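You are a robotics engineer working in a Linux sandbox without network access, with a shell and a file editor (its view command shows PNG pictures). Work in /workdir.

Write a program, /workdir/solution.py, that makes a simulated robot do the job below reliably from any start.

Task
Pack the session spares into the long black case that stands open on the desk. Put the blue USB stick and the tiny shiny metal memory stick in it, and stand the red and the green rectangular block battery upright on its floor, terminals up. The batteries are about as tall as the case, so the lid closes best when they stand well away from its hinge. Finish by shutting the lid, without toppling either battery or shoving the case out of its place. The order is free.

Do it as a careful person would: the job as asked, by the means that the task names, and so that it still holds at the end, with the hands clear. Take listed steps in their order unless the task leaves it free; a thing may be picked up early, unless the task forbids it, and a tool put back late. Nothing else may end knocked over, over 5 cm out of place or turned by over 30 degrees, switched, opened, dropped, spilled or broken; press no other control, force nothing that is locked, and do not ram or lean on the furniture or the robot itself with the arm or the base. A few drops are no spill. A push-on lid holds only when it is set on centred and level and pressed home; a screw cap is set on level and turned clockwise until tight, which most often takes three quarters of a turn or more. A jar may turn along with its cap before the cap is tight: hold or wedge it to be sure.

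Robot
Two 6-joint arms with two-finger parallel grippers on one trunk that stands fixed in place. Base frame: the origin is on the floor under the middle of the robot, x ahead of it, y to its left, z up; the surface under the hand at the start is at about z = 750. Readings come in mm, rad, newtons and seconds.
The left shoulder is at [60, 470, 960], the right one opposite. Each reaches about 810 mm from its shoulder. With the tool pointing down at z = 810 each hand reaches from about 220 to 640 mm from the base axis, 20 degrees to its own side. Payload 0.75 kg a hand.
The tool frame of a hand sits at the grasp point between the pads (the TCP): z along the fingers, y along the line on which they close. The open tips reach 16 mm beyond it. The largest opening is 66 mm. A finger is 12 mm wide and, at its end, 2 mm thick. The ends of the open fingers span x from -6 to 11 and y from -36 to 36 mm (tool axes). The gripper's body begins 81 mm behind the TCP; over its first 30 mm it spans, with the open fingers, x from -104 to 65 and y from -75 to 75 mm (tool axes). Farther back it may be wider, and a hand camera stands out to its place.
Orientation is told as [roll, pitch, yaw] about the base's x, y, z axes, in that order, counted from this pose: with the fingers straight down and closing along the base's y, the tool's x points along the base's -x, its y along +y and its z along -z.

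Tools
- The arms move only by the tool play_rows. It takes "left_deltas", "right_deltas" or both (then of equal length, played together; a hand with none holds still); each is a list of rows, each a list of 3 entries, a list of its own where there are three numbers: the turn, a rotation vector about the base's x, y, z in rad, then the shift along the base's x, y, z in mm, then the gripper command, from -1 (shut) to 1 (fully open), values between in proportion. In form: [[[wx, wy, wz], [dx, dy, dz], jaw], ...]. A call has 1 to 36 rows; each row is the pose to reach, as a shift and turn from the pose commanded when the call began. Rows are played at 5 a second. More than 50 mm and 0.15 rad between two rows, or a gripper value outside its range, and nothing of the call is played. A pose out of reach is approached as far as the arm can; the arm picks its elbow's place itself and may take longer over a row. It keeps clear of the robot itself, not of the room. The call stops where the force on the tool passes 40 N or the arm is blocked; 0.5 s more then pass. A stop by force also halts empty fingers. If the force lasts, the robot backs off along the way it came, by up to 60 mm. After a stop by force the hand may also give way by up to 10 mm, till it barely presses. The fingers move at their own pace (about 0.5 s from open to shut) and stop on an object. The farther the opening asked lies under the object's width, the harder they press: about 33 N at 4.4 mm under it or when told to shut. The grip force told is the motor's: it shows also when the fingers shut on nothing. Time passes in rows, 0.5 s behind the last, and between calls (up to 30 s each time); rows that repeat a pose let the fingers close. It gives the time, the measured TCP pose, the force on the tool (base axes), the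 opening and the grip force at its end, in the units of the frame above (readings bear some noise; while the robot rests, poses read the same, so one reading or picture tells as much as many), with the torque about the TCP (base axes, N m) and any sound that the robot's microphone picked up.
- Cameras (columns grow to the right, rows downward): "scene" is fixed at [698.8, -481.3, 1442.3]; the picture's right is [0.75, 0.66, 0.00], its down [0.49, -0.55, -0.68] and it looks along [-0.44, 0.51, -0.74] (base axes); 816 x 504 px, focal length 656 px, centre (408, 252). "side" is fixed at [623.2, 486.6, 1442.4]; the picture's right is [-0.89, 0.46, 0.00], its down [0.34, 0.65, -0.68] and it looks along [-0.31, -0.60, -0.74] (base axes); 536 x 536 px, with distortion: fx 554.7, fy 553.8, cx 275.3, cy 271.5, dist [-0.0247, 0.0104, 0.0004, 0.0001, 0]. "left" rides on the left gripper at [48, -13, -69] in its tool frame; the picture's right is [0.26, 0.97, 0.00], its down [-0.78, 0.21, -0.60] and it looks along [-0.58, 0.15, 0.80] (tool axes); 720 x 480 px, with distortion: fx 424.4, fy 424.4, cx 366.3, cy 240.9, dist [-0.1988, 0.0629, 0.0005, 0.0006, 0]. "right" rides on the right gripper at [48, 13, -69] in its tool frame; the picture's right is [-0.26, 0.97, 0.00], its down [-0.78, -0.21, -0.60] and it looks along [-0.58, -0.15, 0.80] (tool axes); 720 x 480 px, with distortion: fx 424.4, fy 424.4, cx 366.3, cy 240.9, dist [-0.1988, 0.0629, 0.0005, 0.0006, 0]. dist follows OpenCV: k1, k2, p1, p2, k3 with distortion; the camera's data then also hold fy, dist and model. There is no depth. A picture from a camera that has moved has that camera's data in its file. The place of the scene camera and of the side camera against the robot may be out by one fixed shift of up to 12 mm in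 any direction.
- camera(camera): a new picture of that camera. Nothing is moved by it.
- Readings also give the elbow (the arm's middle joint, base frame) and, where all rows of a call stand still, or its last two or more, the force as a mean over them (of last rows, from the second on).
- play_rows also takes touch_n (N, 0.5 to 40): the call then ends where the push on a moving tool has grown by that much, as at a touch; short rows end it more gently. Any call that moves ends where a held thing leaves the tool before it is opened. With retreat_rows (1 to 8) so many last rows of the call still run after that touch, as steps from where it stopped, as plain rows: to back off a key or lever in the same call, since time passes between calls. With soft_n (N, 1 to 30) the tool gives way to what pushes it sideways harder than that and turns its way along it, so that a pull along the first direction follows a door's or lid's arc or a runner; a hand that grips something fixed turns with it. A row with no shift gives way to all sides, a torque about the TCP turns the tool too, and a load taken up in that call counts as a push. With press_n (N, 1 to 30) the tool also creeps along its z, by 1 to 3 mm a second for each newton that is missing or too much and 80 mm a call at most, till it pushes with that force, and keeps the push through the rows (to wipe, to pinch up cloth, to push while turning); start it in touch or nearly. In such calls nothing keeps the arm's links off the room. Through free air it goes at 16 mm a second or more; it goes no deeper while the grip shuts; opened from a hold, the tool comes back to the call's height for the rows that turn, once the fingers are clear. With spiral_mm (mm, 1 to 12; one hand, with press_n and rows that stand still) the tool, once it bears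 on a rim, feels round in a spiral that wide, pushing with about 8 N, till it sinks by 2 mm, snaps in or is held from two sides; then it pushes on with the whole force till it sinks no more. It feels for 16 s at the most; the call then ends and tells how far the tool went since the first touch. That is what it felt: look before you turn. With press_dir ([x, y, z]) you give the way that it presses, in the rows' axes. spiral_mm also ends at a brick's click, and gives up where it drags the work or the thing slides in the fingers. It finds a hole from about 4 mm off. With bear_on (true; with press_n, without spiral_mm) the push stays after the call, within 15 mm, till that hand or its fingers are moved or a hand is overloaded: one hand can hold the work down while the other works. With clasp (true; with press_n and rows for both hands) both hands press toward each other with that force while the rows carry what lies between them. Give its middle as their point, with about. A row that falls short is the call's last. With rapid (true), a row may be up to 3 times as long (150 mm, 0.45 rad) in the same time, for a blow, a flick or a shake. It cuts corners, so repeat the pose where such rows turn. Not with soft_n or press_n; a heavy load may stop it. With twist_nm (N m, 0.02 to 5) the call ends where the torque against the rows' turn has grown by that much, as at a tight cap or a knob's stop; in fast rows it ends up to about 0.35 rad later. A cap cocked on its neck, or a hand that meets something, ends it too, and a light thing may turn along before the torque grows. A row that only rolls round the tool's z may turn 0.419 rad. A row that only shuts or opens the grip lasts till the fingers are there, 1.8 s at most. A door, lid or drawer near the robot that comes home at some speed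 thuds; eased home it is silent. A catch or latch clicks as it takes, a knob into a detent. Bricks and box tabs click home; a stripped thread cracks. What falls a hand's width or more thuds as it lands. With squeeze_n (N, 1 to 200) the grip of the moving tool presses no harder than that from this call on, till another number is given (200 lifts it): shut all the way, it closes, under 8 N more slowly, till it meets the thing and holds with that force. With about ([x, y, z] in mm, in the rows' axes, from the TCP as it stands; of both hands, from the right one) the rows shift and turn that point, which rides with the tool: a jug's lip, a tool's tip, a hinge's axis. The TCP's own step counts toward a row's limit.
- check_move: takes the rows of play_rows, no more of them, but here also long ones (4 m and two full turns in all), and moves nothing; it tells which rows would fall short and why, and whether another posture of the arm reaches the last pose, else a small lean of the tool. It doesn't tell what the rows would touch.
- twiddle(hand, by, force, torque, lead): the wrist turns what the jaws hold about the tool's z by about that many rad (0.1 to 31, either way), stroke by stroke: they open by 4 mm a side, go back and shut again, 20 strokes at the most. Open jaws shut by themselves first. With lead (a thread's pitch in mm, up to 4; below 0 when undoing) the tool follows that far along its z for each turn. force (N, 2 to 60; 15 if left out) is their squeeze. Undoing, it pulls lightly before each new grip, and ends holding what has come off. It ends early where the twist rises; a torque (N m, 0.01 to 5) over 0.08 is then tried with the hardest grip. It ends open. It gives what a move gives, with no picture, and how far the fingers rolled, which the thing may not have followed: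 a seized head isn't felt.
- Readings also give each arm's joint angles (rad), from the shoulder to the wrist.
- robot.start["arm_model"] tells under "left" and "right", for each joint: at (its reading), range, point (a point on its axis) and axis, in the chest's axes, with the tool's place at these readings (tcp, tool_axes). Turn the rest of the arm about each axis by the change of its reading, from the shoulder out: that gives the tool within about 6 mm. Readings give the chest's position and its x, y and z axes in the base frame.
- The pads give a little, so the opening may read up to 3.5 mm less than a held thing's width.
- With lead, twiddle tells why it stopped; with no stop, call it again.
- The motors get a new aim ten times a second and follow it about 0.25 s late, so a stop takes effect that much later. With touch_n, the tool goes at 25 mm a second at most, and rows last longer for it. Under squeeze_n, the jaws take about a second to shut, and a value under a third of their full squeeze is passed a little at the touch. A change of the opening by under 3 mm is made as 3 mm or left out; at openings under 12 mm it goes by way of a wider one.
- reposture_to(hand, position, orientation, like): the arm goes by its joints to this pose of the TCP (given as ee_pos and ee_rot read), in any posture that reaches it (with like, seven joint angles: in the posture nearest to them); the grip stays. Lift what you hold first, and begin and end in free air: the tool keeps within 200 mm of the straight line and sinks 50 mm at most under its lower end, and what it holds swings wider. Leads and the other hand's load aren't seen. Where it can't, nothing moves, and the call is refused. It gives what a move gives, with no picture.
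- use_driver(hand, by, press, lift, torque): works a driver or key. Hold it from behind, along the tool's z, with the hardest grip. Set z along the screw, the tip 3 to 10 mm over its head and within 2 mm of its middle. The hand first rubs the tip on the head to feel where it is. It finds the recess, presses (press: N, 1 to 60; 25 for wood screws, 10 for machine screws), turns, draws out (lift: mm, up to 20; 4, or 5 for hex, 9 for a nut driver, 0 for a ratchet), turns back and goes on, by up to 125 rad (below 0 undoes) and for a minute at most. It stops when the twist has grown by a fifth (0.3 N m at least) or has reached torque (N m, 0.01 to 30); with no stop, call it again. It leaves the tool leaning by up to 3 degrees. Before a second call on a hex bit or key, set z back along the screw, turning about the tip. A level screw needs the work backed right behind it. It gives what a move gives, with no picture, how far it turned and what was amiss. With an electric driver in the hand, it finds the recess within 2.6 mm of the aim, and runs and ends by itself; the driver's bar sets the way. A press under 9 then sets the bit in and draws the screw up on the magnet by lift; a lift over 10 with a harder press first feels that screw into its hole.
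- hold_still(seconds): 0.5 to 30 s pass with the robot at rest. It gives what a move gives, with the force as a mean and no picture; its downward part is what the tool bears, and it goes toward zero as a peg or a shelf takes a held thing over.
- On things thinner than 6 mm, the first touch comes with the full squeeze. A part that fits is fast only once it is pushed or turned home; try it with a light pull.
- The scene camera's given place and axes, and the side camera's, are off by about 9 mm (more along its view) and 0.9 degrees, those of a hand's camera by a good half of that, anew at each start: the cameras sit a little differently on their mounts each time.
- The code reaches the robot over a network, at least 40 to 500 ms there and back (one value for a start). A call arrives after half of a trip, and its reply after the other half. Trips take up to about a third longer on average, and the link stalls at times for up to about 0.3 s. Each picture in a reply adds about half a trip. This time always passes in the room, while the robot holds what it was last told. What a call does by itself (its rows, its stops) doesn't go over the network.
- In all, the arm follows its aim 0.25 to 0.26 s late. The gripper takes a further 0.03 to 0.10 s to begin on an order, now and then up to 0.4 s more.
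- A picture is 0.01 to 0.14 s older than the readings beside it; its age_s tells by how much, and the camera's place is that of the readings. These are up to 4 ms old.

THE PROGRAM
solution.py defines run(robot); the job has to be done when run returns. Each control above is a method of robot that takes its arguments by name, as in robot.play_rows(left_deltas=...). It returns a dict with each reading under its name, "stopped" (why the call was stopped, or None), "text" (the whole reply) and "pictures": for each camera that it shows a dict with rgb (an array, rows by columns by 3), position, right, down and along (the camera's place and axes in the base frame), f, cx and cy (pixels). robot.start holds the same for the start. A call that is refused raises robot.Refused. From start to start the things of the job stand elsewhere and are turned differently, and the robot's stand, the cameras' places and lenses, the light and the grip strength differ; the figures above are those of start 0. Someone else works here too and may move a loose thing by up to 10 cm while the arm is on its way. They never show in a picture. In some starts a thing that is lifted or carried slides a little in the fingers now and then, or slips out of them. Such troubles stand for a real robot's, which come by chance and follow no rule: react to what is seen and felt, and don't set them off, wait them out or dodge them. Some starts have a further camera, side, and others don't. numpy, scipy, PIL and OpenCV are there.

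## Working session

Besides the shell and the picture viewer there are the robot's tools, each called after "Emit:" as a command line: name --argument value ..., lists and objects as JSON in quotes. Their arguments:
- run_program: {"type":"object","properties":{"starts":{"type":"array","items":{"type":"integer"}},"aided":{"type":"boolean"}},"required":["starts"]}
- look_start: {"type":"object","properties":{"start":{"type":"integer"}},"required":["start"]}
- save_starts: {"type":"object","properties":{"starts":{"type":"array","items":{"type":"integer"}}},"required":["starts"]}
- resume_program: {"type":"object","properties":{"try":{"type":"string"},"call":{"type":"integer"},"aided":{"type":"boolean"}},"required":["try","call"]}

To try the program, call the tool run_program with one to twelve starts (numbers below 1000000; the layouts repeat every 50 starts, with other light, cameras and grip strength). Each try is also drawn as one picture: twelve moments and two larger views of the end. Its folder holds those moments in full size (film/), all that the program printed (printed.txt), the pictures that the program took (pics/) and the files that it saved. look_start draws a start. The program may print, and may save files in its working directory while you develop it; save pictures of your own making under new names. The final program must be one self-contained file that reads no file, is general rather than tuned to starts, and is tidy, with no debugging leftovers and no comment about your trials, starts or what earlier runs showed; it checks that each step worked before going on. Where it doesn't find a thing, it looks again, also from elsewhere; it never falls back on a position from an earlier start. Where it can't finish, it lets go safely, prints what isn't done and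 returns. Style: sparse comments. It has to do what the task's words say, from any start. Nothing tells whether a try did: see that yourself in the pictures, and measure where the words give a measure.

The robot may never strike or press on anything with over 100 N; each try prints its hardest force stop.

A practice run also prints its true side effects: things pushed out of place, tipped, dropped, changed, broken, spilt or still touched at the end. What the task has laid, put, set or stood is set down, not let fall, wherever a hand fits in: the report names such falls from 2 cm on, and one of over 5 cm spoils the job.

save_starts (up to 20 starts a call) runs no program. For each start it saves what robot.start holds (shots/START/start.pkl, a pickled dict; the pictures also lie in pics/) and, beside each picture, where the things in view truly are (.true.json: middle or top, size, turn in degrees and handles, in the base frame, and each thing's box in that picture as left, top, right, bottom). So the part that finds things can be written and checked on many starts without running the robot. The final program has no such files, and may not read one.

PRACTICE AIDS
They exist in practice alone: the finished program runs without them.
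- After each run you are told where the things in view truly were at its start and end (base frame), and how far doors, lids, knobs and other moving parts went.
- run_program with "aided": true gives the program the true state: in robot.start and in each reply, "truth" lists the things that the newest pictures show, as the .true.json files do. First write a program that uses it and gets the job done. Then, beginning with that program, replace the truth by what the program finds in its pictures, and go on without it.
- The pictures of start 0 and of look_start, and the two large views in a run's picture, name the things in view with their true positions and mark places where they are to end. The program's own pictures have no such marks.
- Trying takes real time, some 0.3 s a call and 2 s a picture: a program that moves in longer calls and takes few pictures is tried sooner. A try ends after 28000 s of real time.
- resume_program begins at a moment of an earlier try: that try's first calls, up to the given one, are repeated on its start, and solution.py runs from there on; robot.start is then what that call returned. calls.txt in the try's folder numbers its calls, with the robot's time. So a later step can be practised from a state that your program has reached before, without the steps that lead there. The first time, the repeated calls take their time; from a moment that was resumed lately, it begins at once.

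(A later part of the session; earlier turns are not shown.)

```bash
cd /workdir; cat src/e_plan.py
```

```text
PLINTH = Box([0, 0, 780], [320, 1400, 110])
LONGEST_SPAN = 588.0
HOVER, LOOSE = 65.0, 9.0
LID_ENOUGH, LID_LOW, ASTRIDE = np.radians(110), np.radians(12), 26.0


def probes(load, step):
    """Points on the hand and its load: place, share of the opening that shifts it, and margin to keep."""
    rows = []
    for side in (-1, 1):
        finger = finger_points(0, side, step)
        rows.append(np.insert(np.vstack([finger, finger.reshape(2, -1, 3).mean(0)]), 3, side / 2, 1))
    rows = np.vstack(rows + [np.insert(box.surface(3.6 * step), 3, 0, 1) for box in GRIPPER])
    rows = np.c_[rows, 1.5 + 0.07 * (TIP_Z - rows[:, 2])]
    return np.vstack([rows] + ([np.insert(load.surface(1.4 * step), [3, 3], [0, 1.5], 1)] if load else []))


class Space:
    """Tells how freely an arm, maybe with a load, moves among the things on the desk."""

    def __init__(self, scene, arm, thing=None, load=None, lid_angle=None, lid=True):
        self.scene, self.arm = scene, arm
        self.fine, self.coarse = probes(load, 5), probes(load, 22)
        other = scene.rig.pose(scene.rig.other(arm))
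        self.solids = [PLINTH] + [box.moved(*other).grown(15) for box in GRIPPER]
        self.solids += [item.box for item in scene.things if item.box and item is not thing]
        self.solids += scene.case.walls() + [scene.case.opened(lid_angle).lid()] * lid
        self.bounds = [(corners.min(0) - 35, corners.max(0) + 35) for corners in map(Box.corners, self.solids)]

    def room(self, q, gap, landing=False, rough=False):
        """The least distance to anything, beyond the margins; when landing, the tips and the load may touch down."""
        points = self.coarse if rough else self.fine
        margins = np.r_[points[:, 4], [34] * 6]
        ground = np.where(landing & (margins < 3.5), -np.inf, DESK - 6 * landing)
        R, p, _, joints = self.arm.chain(q.reshape(-1, 6))
        spread = R[..., 1] * np.broadcast_to(gap, q.shape[:-1]).reshape(-1, 1)
        frames, least = np.concatenate([R, spread[..., None], p[..., None]], 2).swapaxes(0, 1), np.zeros(len(p))
        forearm = np.linspace(joints[:, 4].T, joints[:, 2].T, 6, axis=-1)
        for part in np.array_split(np.arange(len(p)), len(p) * len(points) // 20000 + 1):
            cloud = np.concatenate([frames[:, part] @ np.insert(points[:, :4], 4, 1, 1).T, forearm[:, part]], 2)
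            columns = np.float32(cloud).reshape(3, -1)
            distance, low, high = self.scene.clutter_distance(columns), columns.min(1, initial=1e4), columns.max(1, initial=-1e4)
            for solid, (start, end) in zip(self.solids, self.bounds):
                if (start < high).all() and (end > low).all():
                    distance = np.minimum(distance, solid.distance(columns))
            least[part] = (np.minimum(distance.reshape(cloud.shape[1:]), cloud[2] - ground) - margins).min(1)
        return least.reshape(q.shape[:-1])

    def strokes(self, q, gap, costs):
        """Of many short paths, those that are free, the cheapest first, as (cost, index)."""
        def tightness(room):
            return np.where(room > 0, 2.5 * ramp(room, 8, 0) ** 2, np.inf)

        smooth = np.abs(np.diff(q, axis=1)).max((1, 2)) < 0.4
        costs, gap = np.where(smooth, costs + strain(self.arm, q).max(1), np.inf), np.broadcast_to(gap, len(q))
        order, waiting = np.argsort(costs)[:np.isfinite(costs).sum()], []
        # each is checked roughly first, and in full only when it comes to the top
        while len(order) or waiting:
            if len(order) and (not waiting or costs[order[0]] < waiting[0][0]):
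                part, order = order[:200], order[200:]
                guesses = costs[part] + tightness(self.room(q[part, -1], gap[part], True, True))
                waiting = sorted(waiting + [(guess, i, False) for guess, i in zip(guesses, part) if guess < np.inf])
                continue
            cost, i, checked = heapq.heappop(waiting)
            if checked:
                yield cost, i
            elif (cost := costs[i] + tightness(self.room(q[i], gap[i], True).min())) < np.inf:
                heapq.heappush(waiting, (cost, i, True))

    def route(self, start, goal, gap):
        """Joint angles from start to goal, by the shortest and lowest free way through sampled poses."""
        arm, ends = self.arm, np.array([start, goal])
        end_room, end_p = self.room(ends, gap), arm.chain(ends)[1]

        def free(q):
            away = np.linalg.norm(arm.chain(q)[1][:, None] - end_p, axis=-1)
            return self.room(q, gap) > np.minimum(12, (end_room - 1.5 + 0.2 * away).min(1))

        def passable(a, b):
            path = resample(arm, np.array([a, b]), 10, 0.08)
            return np.isfinite(strain(arm, path[1:-1], 0.5)).all() and free(path[::4]).all() and free(path).all()

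        random, nodes, known = np.random.default_rng(0), ends, {}
        for count, wide in ((0, 0), (120, 0.6), (400, 1.3)):
            R, p = arm.chain(start + np.clip(random.uniform(-0.3, 1.3, (count, 1)), 0, 1) * (goal - start))[:2]
            q = arm.solve(turn(random.normal(0, 0.2 * wide, (count, 3))) @ R,
                          p + wide * random.uniform([-150, -150, -20], [150, 150, 170], (count, 3)))
            q = q[np.isfinite(strain(arm, q))]
            nodes = np.vstack([nodes, q[free(q)]]) if len(q) else nodes
            p = arm.chain(nodes)[1]
            lengths = np.linalg.norm(p[:, None] - p, axis=-1) + 60 * np.abs(nodes[:, None] - nodes).max(-1) + 20
            lengths *= 1 + (p[:, None, 2] + p[:, 2] - 2 * DESK) / 400
            for _ in range(250):
                for edge, good in known.items():
                    lengths[edge] *= good
                before, way = dijkstra(lengths, indices=1, return_predecessors=True)[1], [0]
                while before[way[-1]] >= 0:
                    way.append(before[way[-1]])
                if way[-1] != 1:
                    break
                for a, b in zip(way, way[1:]):
                    if (a, b) not in known:
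                        known[a, b] = known[b, a] = passable(nodes[a], nodes[b])
                    if not known[a, b]:
                        break
                else:
                    return nodes[way[1:]]
        raise Trouble(f"no free way for the {arm.name} arm")


def strain(arm, q, caution=1.0):
    """A cost for postures near the ends of the arm's range; infinite beyond them."""
    read = q - arm.errors[:6]
    spare = np.minimum(read - arm.range[:, 0], arm.range[:, 1] - read).min(-1)
    bend, pitch = np.moveaxis(((q - arm.zero) * arm.signs)[..., [2, 4]], -1, 0)
    upper, fore, _ = arm.lengths
    span = np.sqrt(upper ** 2 + fore ** 2 + 2 * upper * fore * np.cos(bend))
    cost = 2 * ramp(span, 520, LONGEST_SPAN) ** 2 + ramp(pitch, 0.7, 0.3) ** 2 + ramp(spare, 0.35, 0.08) ** 2
    return np.where((caution * span < LONGEST_SPAN) & (pitch > 0.3 * caution) & (spare > 0.08 * caution), cost, np.inf)


def straight(arm, R, p, back):
    """Joint angles along straight lines that end at tool poses and begin by a vector back from them."""
    return arm.solve(R[..., None, :, :], p[..., None, :] + np.linspace(1, 0, 6)[:, None] * back[..., None, :])


def lowest(R, points):
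    return (points @ R.swapaxes(-1, -2))[..., 2].min(-1)


def tips(gap):
    return np.array([[x, y, TIP_Z] for x in FINGER[0, 1:3] for y in (-gap / 2 - 2, gap / 2 + 2)])


class Grasp:
    """A way to take a thing: the path in, the opening on it, and the thing's width and block in the hand."""

    def __init__(self, arm, thing, path, opening, width, load, cost):
        self.arm, self.thing, self.path, self.opening = arm, thing, path, opening
        self.width, self.load, self.cost = width, load, cost


def grasps(scene, arm, thing, lid_angle=None):
    """The ways in which an arm can take a thing, the best first."""
    box = thing.box
    wide, long = sorted(np.argsort(np.abs(box.R[2]))[:2], key=lambda k: box.half[k])
    length, width, height = 2 * box.half[long], 2 * box.half[wide], 2 * np.abs(box.R[2]) @ box.half
    upright, thin = height > length, height < 10
    if thin:
        choices = np.r_[-60:61:12, 90], [0, -6, 6], [0, -11, 11]
    else:
        choices = np.r_[-30:121:15] if upright else [-15, 0, 15], [0, -9, 9], [0]
    askew, roll, shift, flip, tilt = combinations(*choices, [0, 180], np.arange(-48, 49, 6))
    across = askew > (60 if thin else 45)
    slant = np.radians(askew - 90 * across)
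    widths = np.where(across, length, width)
    openings = widths / np.cos(slant) + (12 if thin else 20) * np.abs(np.tan(slant)) + 16
    costs = (slant / (0.6 if thin else 0.4)) ** 2 + (tilt / 45) ** 2 + np.abs(roll) / 8 + np.abs(shift) / 20 + 0.6 * across
    costs[(thin & across & ((roll != 0) | (shift != 0))) | (openings > WIDEST) | (np.abs(slant) > (1.1 if thin else 0.6))] = np.inf
    heading = np.arctan2(box.R[1, long], box.R[0, long]) + np.radians(flip + askew)
    R = yawed(heading) @ rolled(np.radians(roll)) @ pitched(np.radians(tilt)) @ DOWNWARD
    spots = box.centre + np.outer(shift, box.R[:, long])
    p = spots - R @ [TIP_X, 0, TIP_Z - min(height / 3, 10)]
    if upright:
        p[:, 2] += height / 2 - 10
    else:
        p[:, 2] = box.centre[2] - height / 2 + min(0.4 * height - 1.5, 4) - lowest(R, tips(width + 10))
    q = straight(arm, R, p, -HOVER * R[..., 2])
    costs += 0.15 * np.abs(q[:, 0] - scene.rig.joints(arm)).max(1)
    for cost, i in Space(scene, arm, thing, None, lid_angle).strokes(q, openings, costs):
        squared = box.moved(np.eye(3), -spots[i]).moved(yawed(slant[i]), spots[i] - p[i])
        yield Grasp(arm, thing, q[i], openings[i], widths[i], squared.moved(R[i].T, 0), cost)


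def set_down(scene, grasp, spots, costs, posture):
    """The best path to put a held thing on one of some spots in a posture, as (cost, path); None if there is none."""
    arm, thing, load = grasp.arm, grasp.thing, grasp.load
    leans = [0] if thing.standing else [0, -15, 15, -30, 30, -45, 45]
    spot, yaw, lean, along = combinations(range(len(spots)), np.radians(np.arange(0, 360, 15 - 5 * thing.standing)), leans, [0, 1])
    spot = spot.astype(int)
    R = scene.case.R @ yawed(yaw) @ posture @ load.R.T @ pitched(np.radians(lean))
    p = spots[spot] - R @ load.centre
    p[:, 2] = spots[spot, 2] - lowest(R, np.vstack([load.corners(), tips(grasp.width)]))
    back = np.where(along[:, None] > 0, -R[..., 2], UP)
    q = straight(arm, R, p, back * (RIM + 16 - spots[spot, 2:]) / np.maximum(back[:, 2:], 0.3))
    costs = costs[spot] + (lean / 20) ** 2 + 0.1 * along + 0.15 * np.abs(q[:, 0] - grasp.path[0]).max(1)
    costs[(back[:, 2] < 0.5) | (R[:, 2, 2] > -0.4) | (along * back[:, 2] > 0.97)] = np.inf
    for cost, i in Space(scene, arm, thing, load, max(scene.case.angle, LID_ENOUGH)).strokes(q, grasp.width + LOOSE, costs):
        return cost, q[i]


def berths(scene, arm, thing):
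    """Spots on the case's floor and their costs: each arm fills it from its own end, batteries far from the hinge."""
    x, y = combinations([-26, -22, -18, -14, -10, -6] if thing.standing else [-6, 6], np.arange(-80, 81, 10))
    costs = (80 - arm.side * y) / 50 + ((x + 26) / 14) ** 2 * thing.standing
    return scene.case.point(np.c_[x, y, np.full(len(x), FLOOR)]), costs


def lid_sweep(scene, arm, angles):
    """The best path of an arm whose fingers slip astride its end of the lid, take it through angles and slip off."""
    flip, dip, veer, radius = combinations([1, -1], np.radians([22, 28, 34]), np.radians(np.arange(-30, 31, 10)), [88, 78])
    z = np.stack([np.sin(veer) * np.cos(dip), -arm.side * np.cos(veer) * np.cos(dip), -np.sin(dip)], -1)[:, None]
    lids = pitched(np.r_[[angles[0]] * 3, angles, [angles[-1]] * 3])
    outward = arm.side * (103 + np.r_[42, 28, 14, 0 * angles, 14, 28, 42])
    spots = HINGE + 3 * lids[..., 2] - radius[:, None, None] * lids[..., 0] + np.outer(outward, [0, 1, 0])
    y = unit(lids[..., 2] - z * dot(lids[..., 2], z)[..., None]) * flip[:, None, None]
    R = scene.case.R @ np.stack([np.cross(y, z), y, z + 0 * y], -1)
    q = arm.solve(R, scene.case.point(spots) - R @ [TIP_X, 0, TIP_Z - 7])
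    costs = (veer / 0.4) ** 2 + np.abs(dip - 0.49) * 3 + (88 - radius) / 20 + 0.1 * np.abs(q[:, 0] - scene.rig.joints(arm)).max(1)
    for cost, i in Space(scene, arm, lid=False).strokes(q, ASTRIDE, costs):
        return cost, q[i]


def desk_spots(scene, arm):
    """Spots on the desk beside the case that an arm reaches with ease, and their costs."""
    x, y = combinations([-20, 15, 50], [190, 230, 270, 310])
    return scene.case.point(np.c_[x, arm.side * y, np.full(len(x), DESK)]), np.abs(y - 230) / 80


def vantage(scene, point, arms):
    """The arm and joint angles that give a hand's camera the best sight of a point; None if there are none."""
    yaw, tilt, roll, far = combinations(np.arange(0, 360, 20), np.arange(-30, 31, 15), [-25, 0, 25], [1, 1.5])
    R = yawed(np.radians(yaw)) @ rolled(np.radians(roll)) @ pitched(np.radians(tilt)) @ DOWNWARD
    p = point - far[:, None] * (R @ [-45, 0, 125])
    sight = unit(p + R @ GRIPPER[2].centre - point)
    hidden = np.min([box.entry(point, sight) for box in scene.case.walls() + [scene.case.lid()]], axis=0) < 300
    options = []
    for arm in arms:
        q = np.repeat(arm.solve(R, p)[:, None], 2, 1)
        costs = np.where(hidden, np.inf, 8 * (1 - sight[:, 2]) + 2 * far + 0.2 * np.abs(q[:, 0] - scene.rig.joints(arm)).max(1))
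        options += [(cost, arm, q[i, 0]) for cost, i in islice(Space(scene, arm).strokes(q, WIDEST + 20, costs), 1)]
    return min(options, key=lambda option: option[0])[1:] if options else None
```

```bash
cd /workdir; cat src/f_job.py; cat devwrap.py; cat dv.py; cat lg.py; cat pv.py
```

```text
SURE = 0.5


class Job:
    def __init__(self, robot):
        self.rig = Rig(robot)
        self.scene = Scene(self.rig)
        self.arms = list(self.rig.arms.values())
        self.holder = self.grasp = None
        self.shut = False

    def look(self, name):
        view = self.rig.look(name)
        self.scene.mask_robot(view)
        self.scene.mask_case(view)
        return view

    def go(self, arm, goal):
        if self.grasp and self.grasp.arm is arm:
            space, gap, step = Space(self.scene, arm, self.grasp.thing, self.grasp.load), self.rig.gap(arm), 20
        else:
            space, gap, step = Space(self.scene, arm), max(arm.opening, self.rig.gap(arm)), 28
        self.rig.move({arm: space.route(self.rig.joints(arm), goal, gap)}, step)

    def park(self, arm):
        if np.abs(self.rig.joints(arm) - self.rig.rest(arm)).max() > 0.15:
            self.go(arm, self.rig.rest(arm))

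    def look_at(self, points):
        views = []
        for point in points:
            found = vantage(self.scene, point, [arm for arm in self.arms if arm.opening])
            if found:
                arm, q = found
                self.park(self.rig.other(arm))
                self.go(arm, q)
                if arm.opening < WIDEST:
                    self.rig.grip(arm, WIDEST, 1)
                views.append(self.look(arm.name))
        return views

    def look_inside(self):
        return self.look_at(self.scene.case.point([[-10, y, FLOOR + 5] for y in (55, -55)]))

    def explore(self):
        """Find the case, the things and the clutter anew."""
        scene, known = self.scene, self.scene.case
        views = self.rig.survey()
        for view in views:
            scene.mask_robot(view)
        scene.case, score = scene.find_case(views, known.p if known else [430, 0], 100 if known else 180, LID_OPEN)
        say("case", scene.case.numbers, score)
        for view in views:
            scene.mask_case(view)
        loose = [thing for thing in scene.things if not thing.packed and not (self.grasp and self.grasp.thing is thing)]
        for thing in loose:
            self.find(thing, views)
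        scene.map_clutter(views)
        rounds = [[[-10, 55], [-10, -55]], [[110, 70], [110, -70], [-55, 130], [-55, -130]],
                  [[x, y] for y in (330, -330) for x in (0, 170)]]
        for spots in rounds:
            if all(thing.box for thing in loose):
                break
            views += self.look_at(scene.case.point(np.insert(spots, 2, FLOOR + 5, 1)))
            for thing in loose:
                if not thing.box:
                    self.find(thing, views)

    def find(self, thing, views):
        found = self.scene.search(thing, views, self.scene.case.p, 520)
        thing.box = found[0][2] if found and found[0][0] > SURE else None
        say("find", thing.name, [(q, w, b.centre) for q, w, b in found[:2]])

    def plan(self, thing, arm, target, lid_angle=None):
        """The cheapest grasp by which an arm brings a thing to a target, as (cost, grasp); None if there is none."""
        best = None
        for grasp in islice(grasps(self.scene, arm, thing, lid_angle), 30):
            if best and grasp.cost + 1 > best[0]:
                break
            landing = set_down(self.scene, grasp, *target)
            if landing and (not best or grasp.cost + landing[0] < best[0]):
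                best = grasp.cost + landing[0], grasp
        return best

    def choose(self, thing):
        """A grasp, its target, and whether the lid must be held out of the way. The desk serves as a halfway stop."""
        scene = self.scene
        for posture in [None] + thing.postures + [posture.T for posture in thing.postures[1:]]:
            options = []
            for arm in self.arms:
                target = (*berths(scene, arm, thing), np.eye(3)) if posture is None else (*desk_spots(scene, arm), posture)
                plan = self.plan(thing, arm, target)
                options += [(*plan, target, False)] if plan else []
                if not plan or plan[1].cost > 2.5:
                    plan = self.plan(thing, arm, target, LID_LOW)
                    options += [(plan[0] + 2, plan[1], target, True)] if plan else []
            say("choose", thing.name, posture is None, [(o[0], o[1].cost, o[1].arm.name, o[3]) for o in options])
            if options:
                return min(options, key=lambda option: option[0])[1:]
        raise Trouble(f"{thing.name} is out of reach")

    def swing_lid(self, arm, angle, let_go):
        rig, scene = self.rig, self.scene
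        self.park(rig.other(arm))
        sweep = lid_sweep(scene, arm, np.linspace(scene.case.angle, angle, 14))
        if not sweep:
            raise Trouble("the lid is out of reach")
        path = sweep[1]
        if not self.holder:
            arm.opening = ASTRIDE
            self.go(arm, path[0])
            rig.settle(arm, path[0], 1.5)
            self.watch([self.look(arm.name), self.look("scene")])
            rig.move({arm: path[1:4]}, 10)
        self.holder = arm
        rig.move({arm: path[4:-3]}, 8)
        scene.case = scene.case.opened(angle)
        if let_go:
            rig.move({arm: path[-3:]}, 5)
            self.holder = None

    def watch(self, views):
        fit, case = self.scene.case_fit(views), self.scene.case
        guess = fit.polish(case.numbers, [1, 1, 0.006, 0], [3, 1.5, 0.7])
        say("watch", fit.scores(np.array([case.numbers, guess]), 4.0) * 100, (guess - case.numbers) * [1, 1, 57, 57])

    def confirm(self, thing, arm, within):
        view = self.look(arm.name)
        quality, weight, box = self.scene.fit_thing(thing, thing.posture(), thing.box.centre, [view])
        say("confirm", thing.name, quality, weight, box.centre - thing.box.centre)
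        if quality < SURE or np.linalg.norm(box.centre - thing.box.centre) > within:
            raise Trouble(f"{thing.name} is not where it was")
        return box

    def pick(self, grasp, target):
        rig, arm, thing = self.rig, grasp.arm, grasp.thing
        arm.opening = max(grasp.opening, 45)
        self.go(arm, grasp.path[0])
        thing.box = self.confirm(thing, arm, 15)
        plan = self.plan(thing, arm, target)
        if not plan:
            raise Trouble(f"{thing.name} is out of reach")
        grasp = plan[1]
        arm.opening = grasp.opening
        self.go(arm, grasp.path[0])
        rig.move({arm: grasp.path[1:3]}, 10)
        self.confirm(thing, arm, 4)
        rig.move({arm: grasp.path[3:]}, 8)
        rig.settle(arm, grasp.path[-1], 1.5)
        say("at grasp", rig.pose(arm)[1] - arm.chain(grasp.path[-1])[1], rig.reading[arm.name + "_contact_force"], grasp.cost, grasp.opening)
        rig.grip(arm, 0, 5)
        say("gap", rig.gap(arm), grasp.width)
        if not -4.5 < rig.gap(arm) - grasp.width < 8:
            raise Trouble(f"{thing.name} was missed")
        R, p = rig.pose(arm)
        grasp.load = grasp.load.moved(np.eye(3), (arm.chain(grasp.path[-1])[1] - p) @ R * [1, 0, 1])
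        self.grasp, thing.box = grasp, None
        rig.move({arm: grasp.path[::-1]}, 10)

    def holding(self):
        return self.grasp and self.grasp.arm.opening == 0 and self.rig.gap(self.grasp.arm) > self.grasp.width - 5

    def put(self, target):
        rig, scene, grasp = self.rig, self.scene, self.grasp
        arm, thing = grasp.arm, grasp.thing
        self.park(rig.other(arm))
        landing = set_down(scene, grasp, *target)
        if not landing:
            raise Trouble(f"there is no room for {thing.name}")
        cost, path = landing
        self.go(arm, path[0])
        rig.settle(arm, path[0], 1.5)
        self.watch([self.look(arm.name), self.look("scene")])
        if not self.holding():
            raise Trouble(f"{thing.name} has slipped out")
        R, p = arm.chain(path[-1])[:2]
        rig.move({arm: np.vstack([path[1:], arm.solve(R, p - UP)])}, 8, True)
        say("down", rig.pose(arm)[1] - p, rig.reading[arm.name + "_contact_force"], cost, rig.gap(arm))
        if rig.pose(arm)[1][2] > p[2] + 12:
            raise Trouble(f"{thing.name} came down on something")
        rig.grip(arm, max(grasp.width, rig.gap(arm)) + LOOSE, 4)
        self.grasp, thing.box = None, thing.settled(grasp.load.moved(R, p), target[0][0, 2])
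        thing.packed = scene.case.holds(thing.box.centre)
        say("put", scene.case.local(thing.box.centre))
        rig.move({arm: path[::-1]}, 10)

    def pack(self, thing):
        if self.grasp:
            return self.put((*berths(self.scene, self.grasp.arm, self.grasp.thing), np.eye(3)))
        grasp, target, lower = self.choose(thing)
        other = self.rig.other(grasp.arm)
        if lower:
            self.swing_lid(other, LID_LOW, False)
        else:
            self.park(other)
        self.pick(grasp, target)
        if lower:
            self.swing_lid(other, LID_OPEN, True)
        self.put(target)

    def inspect(self):
        """Check that all lies or stands in the case as it should."""
        views = self.look_inside()
        for thing in self.scene.things:
            quality, weight, box = self.scene.fit_thing(thing, np.eye(3), thing.box.centre, views)
            say("inspect", thing.name, quality, weight, box.centre - thing.box.centre)

    def shut_lid(self):
        rig, scene, arm = self.rig, self.scene, self.rig.arms["right"]
        self.swing_lid(arm, LID_LOW, True)
        scene.case = scene.case.opened(0)
        say("clicked", rig.clicked)
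        R, p = rig.pose(arm)
        inward = scene.case.R @ [0, 55, 0]
        rig.move({arm: arm.solve(R, p + np.array([15 * UP, 15 * UP + inward]))}, 10)
        for dz in (4, 0, -4, -8):
            rig.move({arm: arm.solve(R, p + inward + dz * UP)}, 5, True)
            say("press", dz, lowest(R, tips(ASTRIDE)) + rig.pose(arm)[1][2], rig.reading["right_contact_force"], rig.clicked)
        rig.move({arm: arm.solve(R, p + inward + 30 * UP)}, 10)
        self.shut = True

    def back_off(self):
        """Take the hands out from wherever a step broke off, and leave the lid open."""
        rig = self.rig
        if not self.holding():
            self.grasp = None
        for arm in self.arms:
            if arm.opening == 0 and not self.grasp:
                rig.grip(arm, min(rig.gap(arm) + 12, WIDEST), 2)
            R, p = rig.pose(arm)
            if arm is not self.holder and Space(self.scene, arm).room(rig.joints(arm), rig.gap(arm)) < 15:
                path = straight(arm, R, p, -50 * R[:, 2])[::-1]
                rig.move({arm: path[np.isfinite(path).all(1)]}, 10)
        if self.holder:
            self.swing_lid(self.holder, LID_OPEN, True)
        for arm in self.arms:
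            self.park(arm)
            arm.opening = arm.opening and WIDEST

    def step(self):
        things, left = self.scene.things, self.rig.arms["left"]
        waiting = [thing for thing in things if thing.box and not thing.packed]
        if self.grasp or waiting:
            self.pack(min(waiting, key=lambda thing: thing.standing * np.linalg.norm(thing.box.centre - left.shoulder), default=None))
        elif all(thing.packed for thing in things):
            self.inspect()
            self.shut_lid()
        else:
            raise Trouble("not all things were found")

    def work(self):
        unsure, troubles = True, 0
        while not self.shut and troubles < 4:
            try:
                if unsure:
                    if troubles:
                        self.back_off()
                    self.explore()
                    unsure = False
                self.step()
            except Trouble as trouble:
                print(trouble)
                say("TROUBLE", trouble)
                unsure, troubles = True, troubles + 1
        for arm in self.arms:
            self.park(arm)


def run(robot):
    Job(robot).work()


import pickle,traceback,time as _time
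np.set_printoptions(precision=1,suppress=True,linewidth=200)
OUT=open('out.txt','w')
def _f(x):
    if isinstance(x,(tuple,list)): return '('+' '.join(map(_f,x))+')'
    return '%.2f'%x if isinstance(x,(float,np.floating)) else str(x)
def say(*a): print('%3d %3.0fs'%(LOGGED.n,LOGGED.t),*map(_f,a),file=OUT,flush=True)
def _pack(r):
    r=dict(r)
    if r.get('pictures'): r['pictures']={c:dict(p,rgb=cv2.imencode('.png',np.asarray(p['rgb'],np.uint8))[1]) for c,p in r['pictures'].items()}
    return r
class Logged:
    def __init__(s,robot):
        s._r=robot; s.start=robot.start; s.Refused=robot.Refused; s._f=open('log2.pkl','wb'); s.n=0; s.t=0; s.truth=robot.start.get('truth'); s.known={}
        pickle.dump(('start',{},_pack(robot.start)),s._f)
    def __getattr__(s,name):
        def call(**kw):
            r=getattr(s._r,name)(**kw); s.n+=1; s.t=r.get('t',s.t); s.truth=r.get('truth',s.truth)
            pickle.dump((name,kw,_pack(r)),s._f); s._f.flush()
            if r.get('stopped') or r.get('heard'): say('  !!',r.get('stopped'),r.get('heard'))
            return r
        return call
_run=run
def run(robot):
    global LOGGED
    LOGGED=Logged(robot)
    try: _run(LOGGED)
    except Exception: say(traceback.format_exc()); print('CRASH')
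import glob,pickle,time,json,sys,os
src=''.join(open(f).read() for f in sorted(glob.glob('/workdir/src/[a-y]_*.py')))
open('/workdir/dev/all.py','w').write(src)
exec(compile(src,'/workdir/dev/all.py','exec'))
np.set_printoptions(precision=2,suppress=True,linewidth=200)
def load_log(run):
    L=[]
    with open(f'/workdir/runs/{run}/log2.pkl','rb') as f:
        while 1:
            try: n,kw,r=pickle.load(f)
            except EOFError: break
            if r.get('pictures'): r['pictures']={c:dict(p,rgb=cv2.imdecode(p['rgb'],1)) for c,p in r['pictures'].items()}
            L.append((n,kw,r))
    return L
class End(BaseException): pass
class Replay:
    class Refused(Exception): pass
    def __init__(s,run,stop=None): s.L=load_log(run); s.start=s.L[0][2]; s.n=0; s.stop=stop
    def __getattr__(s,name):
        if name.startswith('_'): raise AttributeError(name)
        def call(**kw):
            s.n+=1
            if s.n>=len(s.L) or s.n==s.stop or s.L[s.n][0]!=name or kw.get('camera')!=s.L[s.n][1].get('camera'): raise End(s.n)
            return s.L[s.n][2]
        return call
def truth_of(layout):
    T={}
    for f in glob.glob(f'/workdir/shots/{layout%50}/pics/*.true.json'):
        for t in json.load(open(f))['things']: T[(t['name'],tuple(t.get('centre',t.get('top'))))]=t
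    return list(T.values())
RUNS=sorted(r.split('/')[-2] for r in glob.glob('/workdir/runs/00[89]_*/log2.pkl'))
def surveyed(run):
    f=f'/workdir/dev/rig_{run}.pkl'
    if os.path.exists(f): return pickle.load(open(f,'rb'))
    rig=Rig(Replay(run)); rig.survey(); rig.robot=None; pickle.dump(rig,open(f,'wb')); return rig
def show(ims,n,name='m'):
    ims=[np.dstack([i]*3) if i.ndim==2 else i[...,::-1] for i in ims]
    ims=[np.clip(i,0,255).astype(np.uint8) for i in ims]
    while len(ims)%n: ims.append(ims[0]*0)
    cv2.imwrite(f'/workdir/dev/{name}.png',np.vstack([np.hstack(ims[k:k+n]) for k in range(0,len(ims),n)]))
def tbox(t,shrink=0): return np.array(t['centre'])+(CUBE*(np.array(t['size'])/2-shrink))@yawed(np.radians(t['yaw'])).T
def named(layout):
    T={}
    bats=[]
    for t in truth_of(layout):
        if t['name']=='block battery': bats.append(t)
        else: T[t['name']]=t
    T['bats']=bats
    return T
_s=surveyed
def surveyed(run):
    rig=_s(run)
    for v in rig.calibration.views: v.sort_colours()
    return rig
EDG=[(i,j) for i in range(8) for j in range(i) if np.abs(CUBE[i]-CUBE[j]).sum()==2]
def draw(v,boxes,im=None,col=(0,255,255),k=1):
    im=(v.rgb if im is None else im).copy()
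    for b in boxes:
        c=b.corners()
        for i,j in EDG: cv2.polylines(im,[np.round((v.project(np.linspace(c[i],c[j],12))+.5)*k*8-4).astype(np.int32)],False,col,1,cv2.LINE_AA,3)
    return im
def crop(v,p,rad,size,boxes=(),paint=None,gamma=.6):
    u=v.project(np.array(p,float)); r=max(8,rad*v.focal[0]/np.linalg.norm(p-v.t)); k=size/2/r
    im=(255*(v.rgb/255.)**gamma).astype(np.uint8) if paint is None else np.dstack([v.paints[paint]]*3)
    im=cv2.warpAffine(im,np.array([[k,0,size/2-k*u[0]],[0,k,size/2-k*u[1]]]),(size,size))
    for b in boxes:
        c=b.corners()
        for i,j in EDG: cv2.polylines(im,[np.round(np.clip((v.project(np.linspace(c[i],c[j],12))-u)*k+size/2,-3e3,3e3)*8).astype(np.int32)],False,(0,255,255),1,cv2.LINE_AA,3)
    return im
def true_scene(l):
    global _RIG
    if '_RIG' not in globals(): _RIG=_s('009_start1')
    T=named(l); sc=Scene(_RIG); c=T['microphone case']['centre']; sc.case=Case([c[0],c[1],0,LID_OPEN])
    for th,t in zip(sc.things,T['bats']+[T['usb stick'],T['memory stick']]): th.box=Box(t['centre'],th.size,yawed(np.radians(t['yaw'])))
    F=np.zeros((30,100,173),bool); x,y=np.meshgrid(np.arange(100)*6+183,np.arange(173)*6-517,indexing='ij')
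    F[:19]|=np.hypot(x-c[0]-235,y-c[1]-185)<26; F[:2]|=x>c[0]+196
    sc.clutter=CELL*(ndimage.distance_transform_edt(~F)-.5); return sc
def say(*a): print(*a)
exec(open('dv.py').read())
np.set_printoptions(precision=1,suppress=True,linewidth=220)
L=load_log(sys.argv[1]); a,b=int(sys.argv[2]),int(sys.argv[3])
for i,(n,kw,r) in list(enumerate(L))[a:b]:
    if n=='camera': print(i,'cam',kw['camera']); continue
    for h in HANDS:
        if h+'_deltas' in kw:
            d=kw[h+'_deltas']; print(i,h[0],len(d),'t%.1f'%r['t'],'d',np.array(d[-1][1]),'jaw %.0f'%(33+33*d[-1][2]),'p',np.array(r[h+'_ee_pos']),'F',np.array(r[h+'_contact_force']),'gap',r[h+'_finger_gap'],r[h+'_gripper_force'],r.get('stopped') or '',r.get('heard') or '')
exec(open('dv.py').read())
ims=[]
for a in sys.argv[2:]:
    run,idx=a.split(':'); L=load_log(run)
    for i in idx.split(','):
        i=max(k for k in range(int(i)+1) if L[k][0]=='camera' and (L[k][1]['camera'] in HANDS or k==int(i) and i.endswith(' '))); n,kw,r=L[i]; im=cv2.resize(r['pictures'][kw['camera']]['rgb'],(480,320),interpolation=cv2.INTER_AREA); im=(255*(im/255.)**.7).astype(np.uint8)
        cv2.putText(im,f'{run[4:]}:{i}',(4,14),0,.5,(255,255,0)); ims.append(im)
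show(ims,int(sys.argv[1]))
```

```bash
cd /workdir; sed -n 95,160p src/b_view.py; ls runs | tail -30; cat runs/012_start7/out.txt; du -sh runs; df -h /workdir | tail -1
```

```text
        paints["black"] = (paints["grey"] + ramp(light, 4.9, 2.9)) / 2
        self.paints = {name: (255 * paint).astype(np.uint8) for name, paint in paints.items()}
        for name in ("red", "green", "blue"):
            self.paints[name] = cv2.morphologyEx(self.paints[name], cv2.MORPH_CLOSE, disk(4 if self.arm else 2))

    def cover(self, solids, grow=0):
        """Mask of the pixels that convex solids cover; each is given by points on its edges."""
        mask = np.zeros(self.rgb.shape[:2], np.uint8)
        for points in solids:
            local = (points - self.t) @ self.R
            local = local[local[:, 2] > 2]
            if len(local) < 3:
                continue
            flat = np.clip(local[:, :2] / local[:, 2:], -30, 30).astype(np.float32)
            hull = cv2.convexHull(flat)[:, 0]
            rim = (hull[:, None] + np.linspace(0, 1, 16)[:, None] * (np.roll(hull, -1, 0) - hull)[:, None]).reshape(-1, 2)
            rim *= np.minimum(1, 4.5 / (np.abs(rim).max(1, keepdims=True) + 1e-6))
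            outline = self.pixels(np.c_[rim, np.ones(len(rim))])
            cv2.fillPoly(mask, [np.round(outline * 8).astype(np.int32)], 1, shift=3)
        return (cv2.dilate(mask, disk(grow)) if grow else mask) > 0

    def own_fingers(self, grow=6):
        if not self.arm:
            return np.zeros(self.rgb.shape[:2], bool)
        R, p = self.arm.true_pose(self.tool_R, self.tool_p, self.q)
        fingers = [finger_points(self.gap, side) for side in (-1, 1)]
        parts = [f[(f[:, 2] <= near) & (f[:, 2] >= far)] for f in fingers for near, far in ((16, -27), (-25, -90))]
        return self.cover([part @ R.T + p for part in parts], grow)

    def flatten(self, image, z=DESK, outside=0.0):
        """The image as seen from above on a level plane, at one pixel per mm."""
        rows, cols = MAP_SHAPE
        x, y = np.meshgrid(np.arange(-4, rows + 4, 4) + 1.5, np.arange(-4, cols + 4, 4) + 1.5, indexing="ij")
        coarse = self.project(np.stack([x + MAP_ORIGIN[0], y + MAP_ORIGIN[1], np.full(x.shape, z)], -1))
        fine = cv2.resize(coarse.astype(np.float32), None, fx=4, fy=4)[4:-4, 4:-4]
        return cv2.remap(image, fine, None, cv2.INTER_LINEAR, borderValue=(outside,) * 4)

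    def find_grain(self):
        """Fine texture of the bare desk, flattened, and where there is any."""
        height = self.t[2] - DESK
        flat = self.flatten(blur(self.rgb.astype(np.float32), max(0.3, 0.45 * self.focal[0] / height)))
        _, warm, red = colours_of(blur(flat, 1))
        bare = (warm > 0.95) & (red > 0.24 * warm) & (red < 0.3 + 0.33 * warm) & (flat[..., 0] > 14)
        bare = cv2.morphologyEx(bare.astype(np.uint8), cv2.MORPH_CLOSE, disk(1))
        bare &= self.flatten((~self.own_fingers()).astype(np.uint8))
        x, y = np.ogrid[:MAP_SHAPE[0], :MAP_SHAPE[1]]
        near = np.hypot(x + MAP_ORIGIN[0] - self.t[0], y + MAP_ORIGIN[1] - self.t[1]) < 2.2 * height
        bare = (cv2.erode(bare, disk(3)) * near).astype(np.float32)

        def mean(image, sigma):
            return blur(image * bare, sigma) / (blur(bare, sigma) + 1e-4)

        light = np.log(flat.sum(2) + 10)
        detail = (mean(light, 0.8) - mean(light, 3)) * bare
        self.grain = (40 * np.clip(detail / (np.sqrt(mean(detail ** 2, 6)) + 0.004), -3, 3)).astype(np.int8)
        self.bare = bare > 0
        self.grain_pose = self.R, self.t


def colours_of(rgb):
    logs = np.log(np.maximum(rgb, 0) + 3)
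    return logs.mean(-1), logs[..., 0] - logs[..., 2], logs[..., 0] - logs[..., 1]


def joints_of(reading, arm):
    return np.array(reading[arm.name + "_joint angles"])[arm.JOINTS]
004_start5
005_start4
006_start4
007_start1
007_start2
007_start3
008_start2
009_start1
009_start11
009_start12
009_start13
009_start22
009_start23
009_start27
009_start31
009_start36
009_start38
009_start6
009_start7
010_start0
010_start7
011_start12
011_start2
011_start7
012_start1
012_start12
012_start2
012_start3
012_start4
012_start7
 14  14s case [377.5   3.7   0.    2. ] 0.18
 14  14s find the red battery ((0.70 431.11 [314.  146.2 774. ]) (0.31 474.75 [308.5 139.2 763. ]))
 14  14s find the green battery ((0.79 793.64 [521.2  98.8 774. ]) (0.27 828.77 [521.   96.2 763. ]))
 14  14s find the USB stick ((0.84 601.01 [ 317.2 -266.2  754.5]) (0.32 763.25 [595.2 313.5 754.5]))
 14  14s find the memory stick ((0.82 669.62 [ 428.8 -210.   752.5]) (0.35 445.68 [592.   13.  752.5]))
 14  14s choose the USB stick True ((1.96 0.25 right False))
 16  41s confirm the USB stick 0.94 318.86 [-0.8  0.2  0. ]
 19  46s confirm the USB stick 0.93 354.31 [0.  0.5 0. ]
 20  48s at grasp [-0.3 -0.7  0. ] (0.50 2.50 6.00) 0.11 34.00
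 21  50s gap 16.80 18.00
 26  56s watch [10. 16.] [-5.2 -0.7 -1.1  0. ]
 27  60s down [ 0.6  2.  -0.1] (2.40 5.00 8.50) 1.70 16.80
 28  62s put [  6.  -60.1 759.5]
 29  65s choose the memory stick True ((2.13 0.51 right False))
 31  73s confirm the memory stick 0.74 262.18 [-0.8 -0.5  0. ]
 34  77s confirm the memory stick 0.74 302.25 [0. 0. 0.]
 35  80s at grasp [-0.3 -0.3  0.2] (5.70 4.10 9.20) 0.20 30.82
 36  82s gap 10.90 12.00
 41  93s watch [15.7 17.8] [-3.7  0.  -3.   0. ]
 42  96s down [-1.4 -0.6  0.9] (0.50 1.10 7.80) 1.62 10.90
 43  99s put [  6.  -20.1 757.5]
 44 102s choose the red battery True ((7.89 4.27 right False))
 46 111s confirm the red battery 0.86 345.08 [ 0. -1.  0.]
 49 115s confirm the red battery 0.87 395.38 [0. 0. 0.]
 52 119s at grasp [-0.1 -0.4 -1.1] (7.40 18.20 -5.90) 4.01 39.99
 53 121s gap 16.30 18.00
 58 130s watch [ 8.3 10.8] [ 0.  -2.3  0.7  0. ]
 59 133s down [ 1.1 -1.1  1.7] (-0.20 3.30 4.50) 2.56 16.30
 60 136s put [-25.9 -80.1 779. ]
 61 139s choose the green battery True ((6.59 1.70 left True))
 65 147s watch [19.8 21.9] [-0.7  1.4 -1.   0. ]
 70 168s confirm the green battery 0.88 258.07 [ 0. -1.  0.]
 73 176s confirm the green battery 0.88 390.88 [-0.2  0.   0. ]
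 75 180s at grasp [ 0.4 -0.4 -1. ] (6.80 -4.30 5.20) 1.25 42.00
 76 182s gap 25.30 26.00
 85 214s watch [15.3 16.7] [2.3 0.  1.5 0. ]
 86 217s down [ 1.6 -2.9  8.9] (-3.00 3.90 13.60) 1.22 25.30
 87 220s put [-18.  60. 779.]
 93 229s inspect the red battery 0.73 250.79 [ 2.8 -4.2 -0. ]
 93 229s inspect the green battery 0.61 490.13 [ 8.8 -1.5 -0. ]
 93 229s inspect the USB stick 0.76 255.17 [1.2 2.  0. ]
 93 229s inspect the memory stick 0.07 404.96 [-9.8  5.2  0. ]
 98 241s watch [ 9.6 13.2] [1.5 0.  1.5 0. ]
102 258s clicked False
104 262s press 4 812.06 (-5.50 -5.60 6.20) False
105 262s press 0 810.12 (-8.40 -5.60 8.80) False
106 264s press -4 809.24 (-8.10 -8.40 12.50) False
107 264s press -8 809.19 (-9.00 -8.40 15.60) False
1.2G	runs
/dev/vda        252G  3.3G   78G   4% /
```

```bash
cd /workdir; cat t7.py; cat t8.py; cat t2.py; ls shots | wc -l; ls runs/012_start7; ls runs/012_start7/film
```

```text
exec(open('dv.py').read())
np.set_printoptions(precision=1,suppress=True,linewidth=200,sign=' ')
for l in range(int(sys.argv[1]),int(sys.argv[2])):
    sc=true_scene(l); o='%2d'%l; t0=time.time()
    for th in sc.things[2:]+sc.things[:2]:
        arm=sc.rig.arms['left' if th.standing else 'right']; best=None
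        for lid in (None,np.radians(20)):
            for n,g in enumerate(grasps(sc,arm,th,lid)):
                if n>30 or best and g.cost+1>best[0]: break
                pl=set_down(sc,g,*berths(sc,arm,th),np.eye(3))
                if pl and (not best or g.cost+pl[0]<best[0]): best=g.cost+pl[0],g,pl[1]
            if best: break
        if not best: o+='| NONE                      '; continue
        _,g,q=best; R,p=arm.chain(g.path[-1])[:2]; R2,p2=arm.chain(q[-1])[:2]
        sp=Space(sc,arm,th,g.load,lid); b=g.load.moved(R2,p2)
        try: n1=len(Space(sc,arm,lid_angle=lid).route(sc.rig.rest(arm),g.path[0],g.opening)); n2=len(sp.route(g.path[0],q[0],g.width))
        except Trouble: n1=n2=0
        o+='|%s%.1f+%.1f t%2.0f/%2.0f o%2.0f %3.0f,%3.0f r%d%d'%('L' if lid else ' ',g.cost,best[0]-g.cost,np.degrees(np.arccos(-R[2,2])),np.degrees(np.arccos(-R2[2,2])),g.opening,*sc.case.local(b.centre)[:2],n1,n2)
        th.box=b
    print(o,'%.0fs'%(time.time()-t0),flush=True)
exec(open('dv.py').read())
np.set_printoptions(precision=2,suppress=True,linewidth=200,sign=' ')
seen=set()
for l in range(40):
    sc=true_scene(l); k=tuple(sc.case.p)
    if k in seen and l not in (2,13,23): continue
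    seen.add(k); o=f'{l} {sc.case.p[:2]}'
    for th in sc.things[:2]: th.box=None
    for arm in sc.rig.arms.values():
        r=lid_sweep(sc,arm,np.linspace(LID_OPEN,LID_LOW,14))
        if not r: o+='| none'; continue
        R,p=arm.chain(r[1])[:2]; sp=Space(sc,arm,lid=False)
        o+=f'| {r[0]:.1f} z{R[0,:,2]} x{R[-1,:,0]} room {sp.room(r[1],ASTRIDE,True).min():.1f} strain {strain(arm,r[1]).max():.1f} n{len(Space(sc,arm).route(sc.rig.rest(arm),r[1][0],ASTRIDE))}'
    print(o)
for l in (2,13,23,27):
    sc=true_scene(l); arm=sc.rig.arms['right']
    for a in (8,0):
        g=next(grasps(sc,arm,sc.things[3],np.radians(a)),None)
        print(l,a,g and (g.cost,g.opening,arm.chain(g.path[-1])[0][:,2],Space(sc,arm,sc.things[3],None,np.radians(a)).room(g.path,g.opening,True).min(),strain(arm,g.path).max()))
exec(open('dv.py').read())
np.set_printoptions(precision=1,suppress=True,linewidth=200,sign=' ')
def err(box,ts):
    t=min(ts,key=lambda t:np.linalg.norm(t['centre']-box.centre)); d=(box.centre-t['centre'])
    return '(%5.1f %5.1f %3.0f°)'%(d[0],d[1],(np.degrees(np.arctan2(box.R[1,0],box.R[0,0]))-t['yaw']+90)%180-90)
for r in RUNS[int(sys.argv[1]):int(sys.argv[2])]:
    rig=surveyed(r); T=named(int(r.split('start')[1])); t0=time.time()
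    sc=Scene(rig); V=[v for i,v in enumerate(rig.calibration.views) if rig.calibration.support(i)]
    for v in V: sc.mask_robot(v)
    sc.case,q=sc.find_case(V,[430,0],180,LID_OPEN)
    for v in V: sc.mask_case(v)
    n=sc.case.numbers; o='%2s %.2f (%5.1f %5.1f %4.1f %3.0f)'%(r[9:],q,*(n[:2]-T['microphone case']['centre'][:2]),*np.degrees(n[2:]))
    for th,ts in zip(sc.things,(T['bats'],T['bats'],[T['usb stick']],[T['memory stick']])):
        f=[((a,b),c) for a,b,c in sc.search(th,V,sc.case.p,450)]; far=[x for x in f[1:] if np.linalg.norm(x[1].centre-f[0][1].centre)>20 or (x[1].half!=f[0][1].half).any()]
        o+='|%.2f/%.2f%s'%(f[0][0][0],far[0][0][0] if far else 0,err(f[0][1],ts)); th.box=f[0][1]
    t1=time.time(); F=sc.map_clutter(V); print(o,'%.0f %.0f'%(t1-t0,time.time()-t1),flush=True); np.save(f'dev/h_{r}.npy',F.sum(0))
    pickle.dump((sc.case,sc.things),open(f'dev/sc_{r}.pkl','wb')); np.save(f'dev/cl_{r}.npy',sc.clutter)
40
calls.txt
film
film.png
log2.pkl
out.txt
pics
printed.txt
solution.py
00_0s.png
01_15s.png
02_56s.png
03_73s.png
04_92s.png
05_111s.png
06_139s.png
07_158s.png
08_189s.png
09_214s.png
10_241s.png
11_270s.png
```

```bash
cd /workdir; grep -l -i click runs/*/out.txt runs/*/printed.txt 2>/dev/null; grep -H -i "click\|thud" runs/*/out.txt | grep -v "clicked False\|press" | head -20; cat runs/012_start3/out.txt | tail -32; cat runs/012_start3/printed.txt; head -20 runs/012_start3/calls.txt
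```

```text
runs/006_start4/out.txt
runs/010_start0/out.txt
runs/011_start2/out.txt
runs/011_start7/out.txt
runs/012_start1/out.txt
runs/012_start12/out.txt
runs/012_start2/out.txt
runs/012_start3/out.txt
runs/012_start4/out.txt
runs/012_start7/out.txt
runs/006_start4/out.txt:(40, [-0.0, ([380.0, 0.0, 776.0], -90.0)]) 95.8 true [377.1 -87.3 888.5] lead [-1.5  3.1 -8.7] [ 0.  -0.8  0.9] F [13.8, 10.1, -3.8] 0.0 [('heard', 'click'), ('stops so far', '1, the hardest at 46 N')]
runs/011_start2/out.txt: 33 102s   !! None click
runs/011_start7/out.txt: 70 160s   !! None click
runs/011_start7/out.txt:110 257s clicked True
 64 160s put [-20.1 229.8 774. ]
 65 163s choose the red battery True ((0.58 0.00 left False))
 67 164s confirm the red battery 0.73 298.14 [ 0. -1. -0.]
 70 168s confirm the red battery 0.79 328.28 [-0.5  0.5  0. ]
 73 173s at grasp [-0.3 -0.4 -0.8] (-5.20 5.10 -4.00) 0.00 34.00
 74 175s gap 16.60 18.00
 79 184s watch [17.2 19.4] [ 1.5  0.  -0.5  0. ]
 80 188s down [-1.3 -1.1  0.5] (3.90 -4.40 5.80) 0.66 16.60
 81 190s put [-22.3  70.1 779. ]
 82 193s choose the green battery True ((3.13 1.31 left False))
 84 197s confirm the green battery 0.50 288.54 [0.8 0.  0. ]
 84 197s TROUBLE the green battery is not where it was
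 99 221s case [423.3   0.    0.    2. ] 0.19
 99 221s find the green battery ((0.76 835.06 [557.5 187.8 774. ]) (0.40 888.24 [565.8 182.8 763. ]))
 99 221s choose the green battery True ((3.27 1.41 left False))
101 232s confirm the green battery 0.90 332.33 [0. 0. 0.]
104 238s confirm the green battery 0.95 338.77 [0. 0. 0.]
106 242s at grasp [-0.1 -0.1 -0.5] (-11.40 6.20 -0.90) 1.44 34.00
107 244s gap 16.60 18.00
112 252s watch [19.8 20.3] [ 1.5 -1.5  0.2  0. ]
113 256s down [ 2.8  0.2 -0.2] (2.40 -4.20 4.70) 1.74 16.60
114 258s put [-22.   20.1 779. ]
120 269s inspect the red battery 0.55 469.87 [-6.2 -1.  -0. ]
120 269s inspect the green battery 0.72 467.08 [ 2.2 -0.8 -0. ]
120 269s inspect the USB stick 0.91 241.51 [ 1.8 -1.   0. ]
120 269s inspect the memory stick 0.06 376.03 [-8.5 -1.5  0. ]
127 285s watch [10.6 14. ] [-0.7 -0.7 -2.3  0. ]
131 303s clicked False
133 307s press 4 809.79 (-10.70 -6.90 5.90) False
134 308s press 0 808.82 (-9.30 -6.00 8.90) False
135 309s press -4 808.62 (-11.50 -7.80 12.70) False
136 310s press -8 808.03 (-11.80 -7.40 14.10) False
the green battery is not where it was
1 2.0 s play_rows
2 2.2 s camera
3 2.6 s camera
4 6.3 s play_rows
5 6.5 s camera
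6 6.9 s camera
7 10.4 s play_rows
8 10.6 s camera
9 11.0 s camera
10 15.5 s play_rows
11 15.7 s camera
12 16.1 s camera
13 16.5 s camera
14 16.9 s camera
15 47.9 s play_rows
16 48.1 s camera
17 51.3 s play_rows
18 53.0 s play_rows
19 53.2 s camera
20 55.7 s play_rows
```

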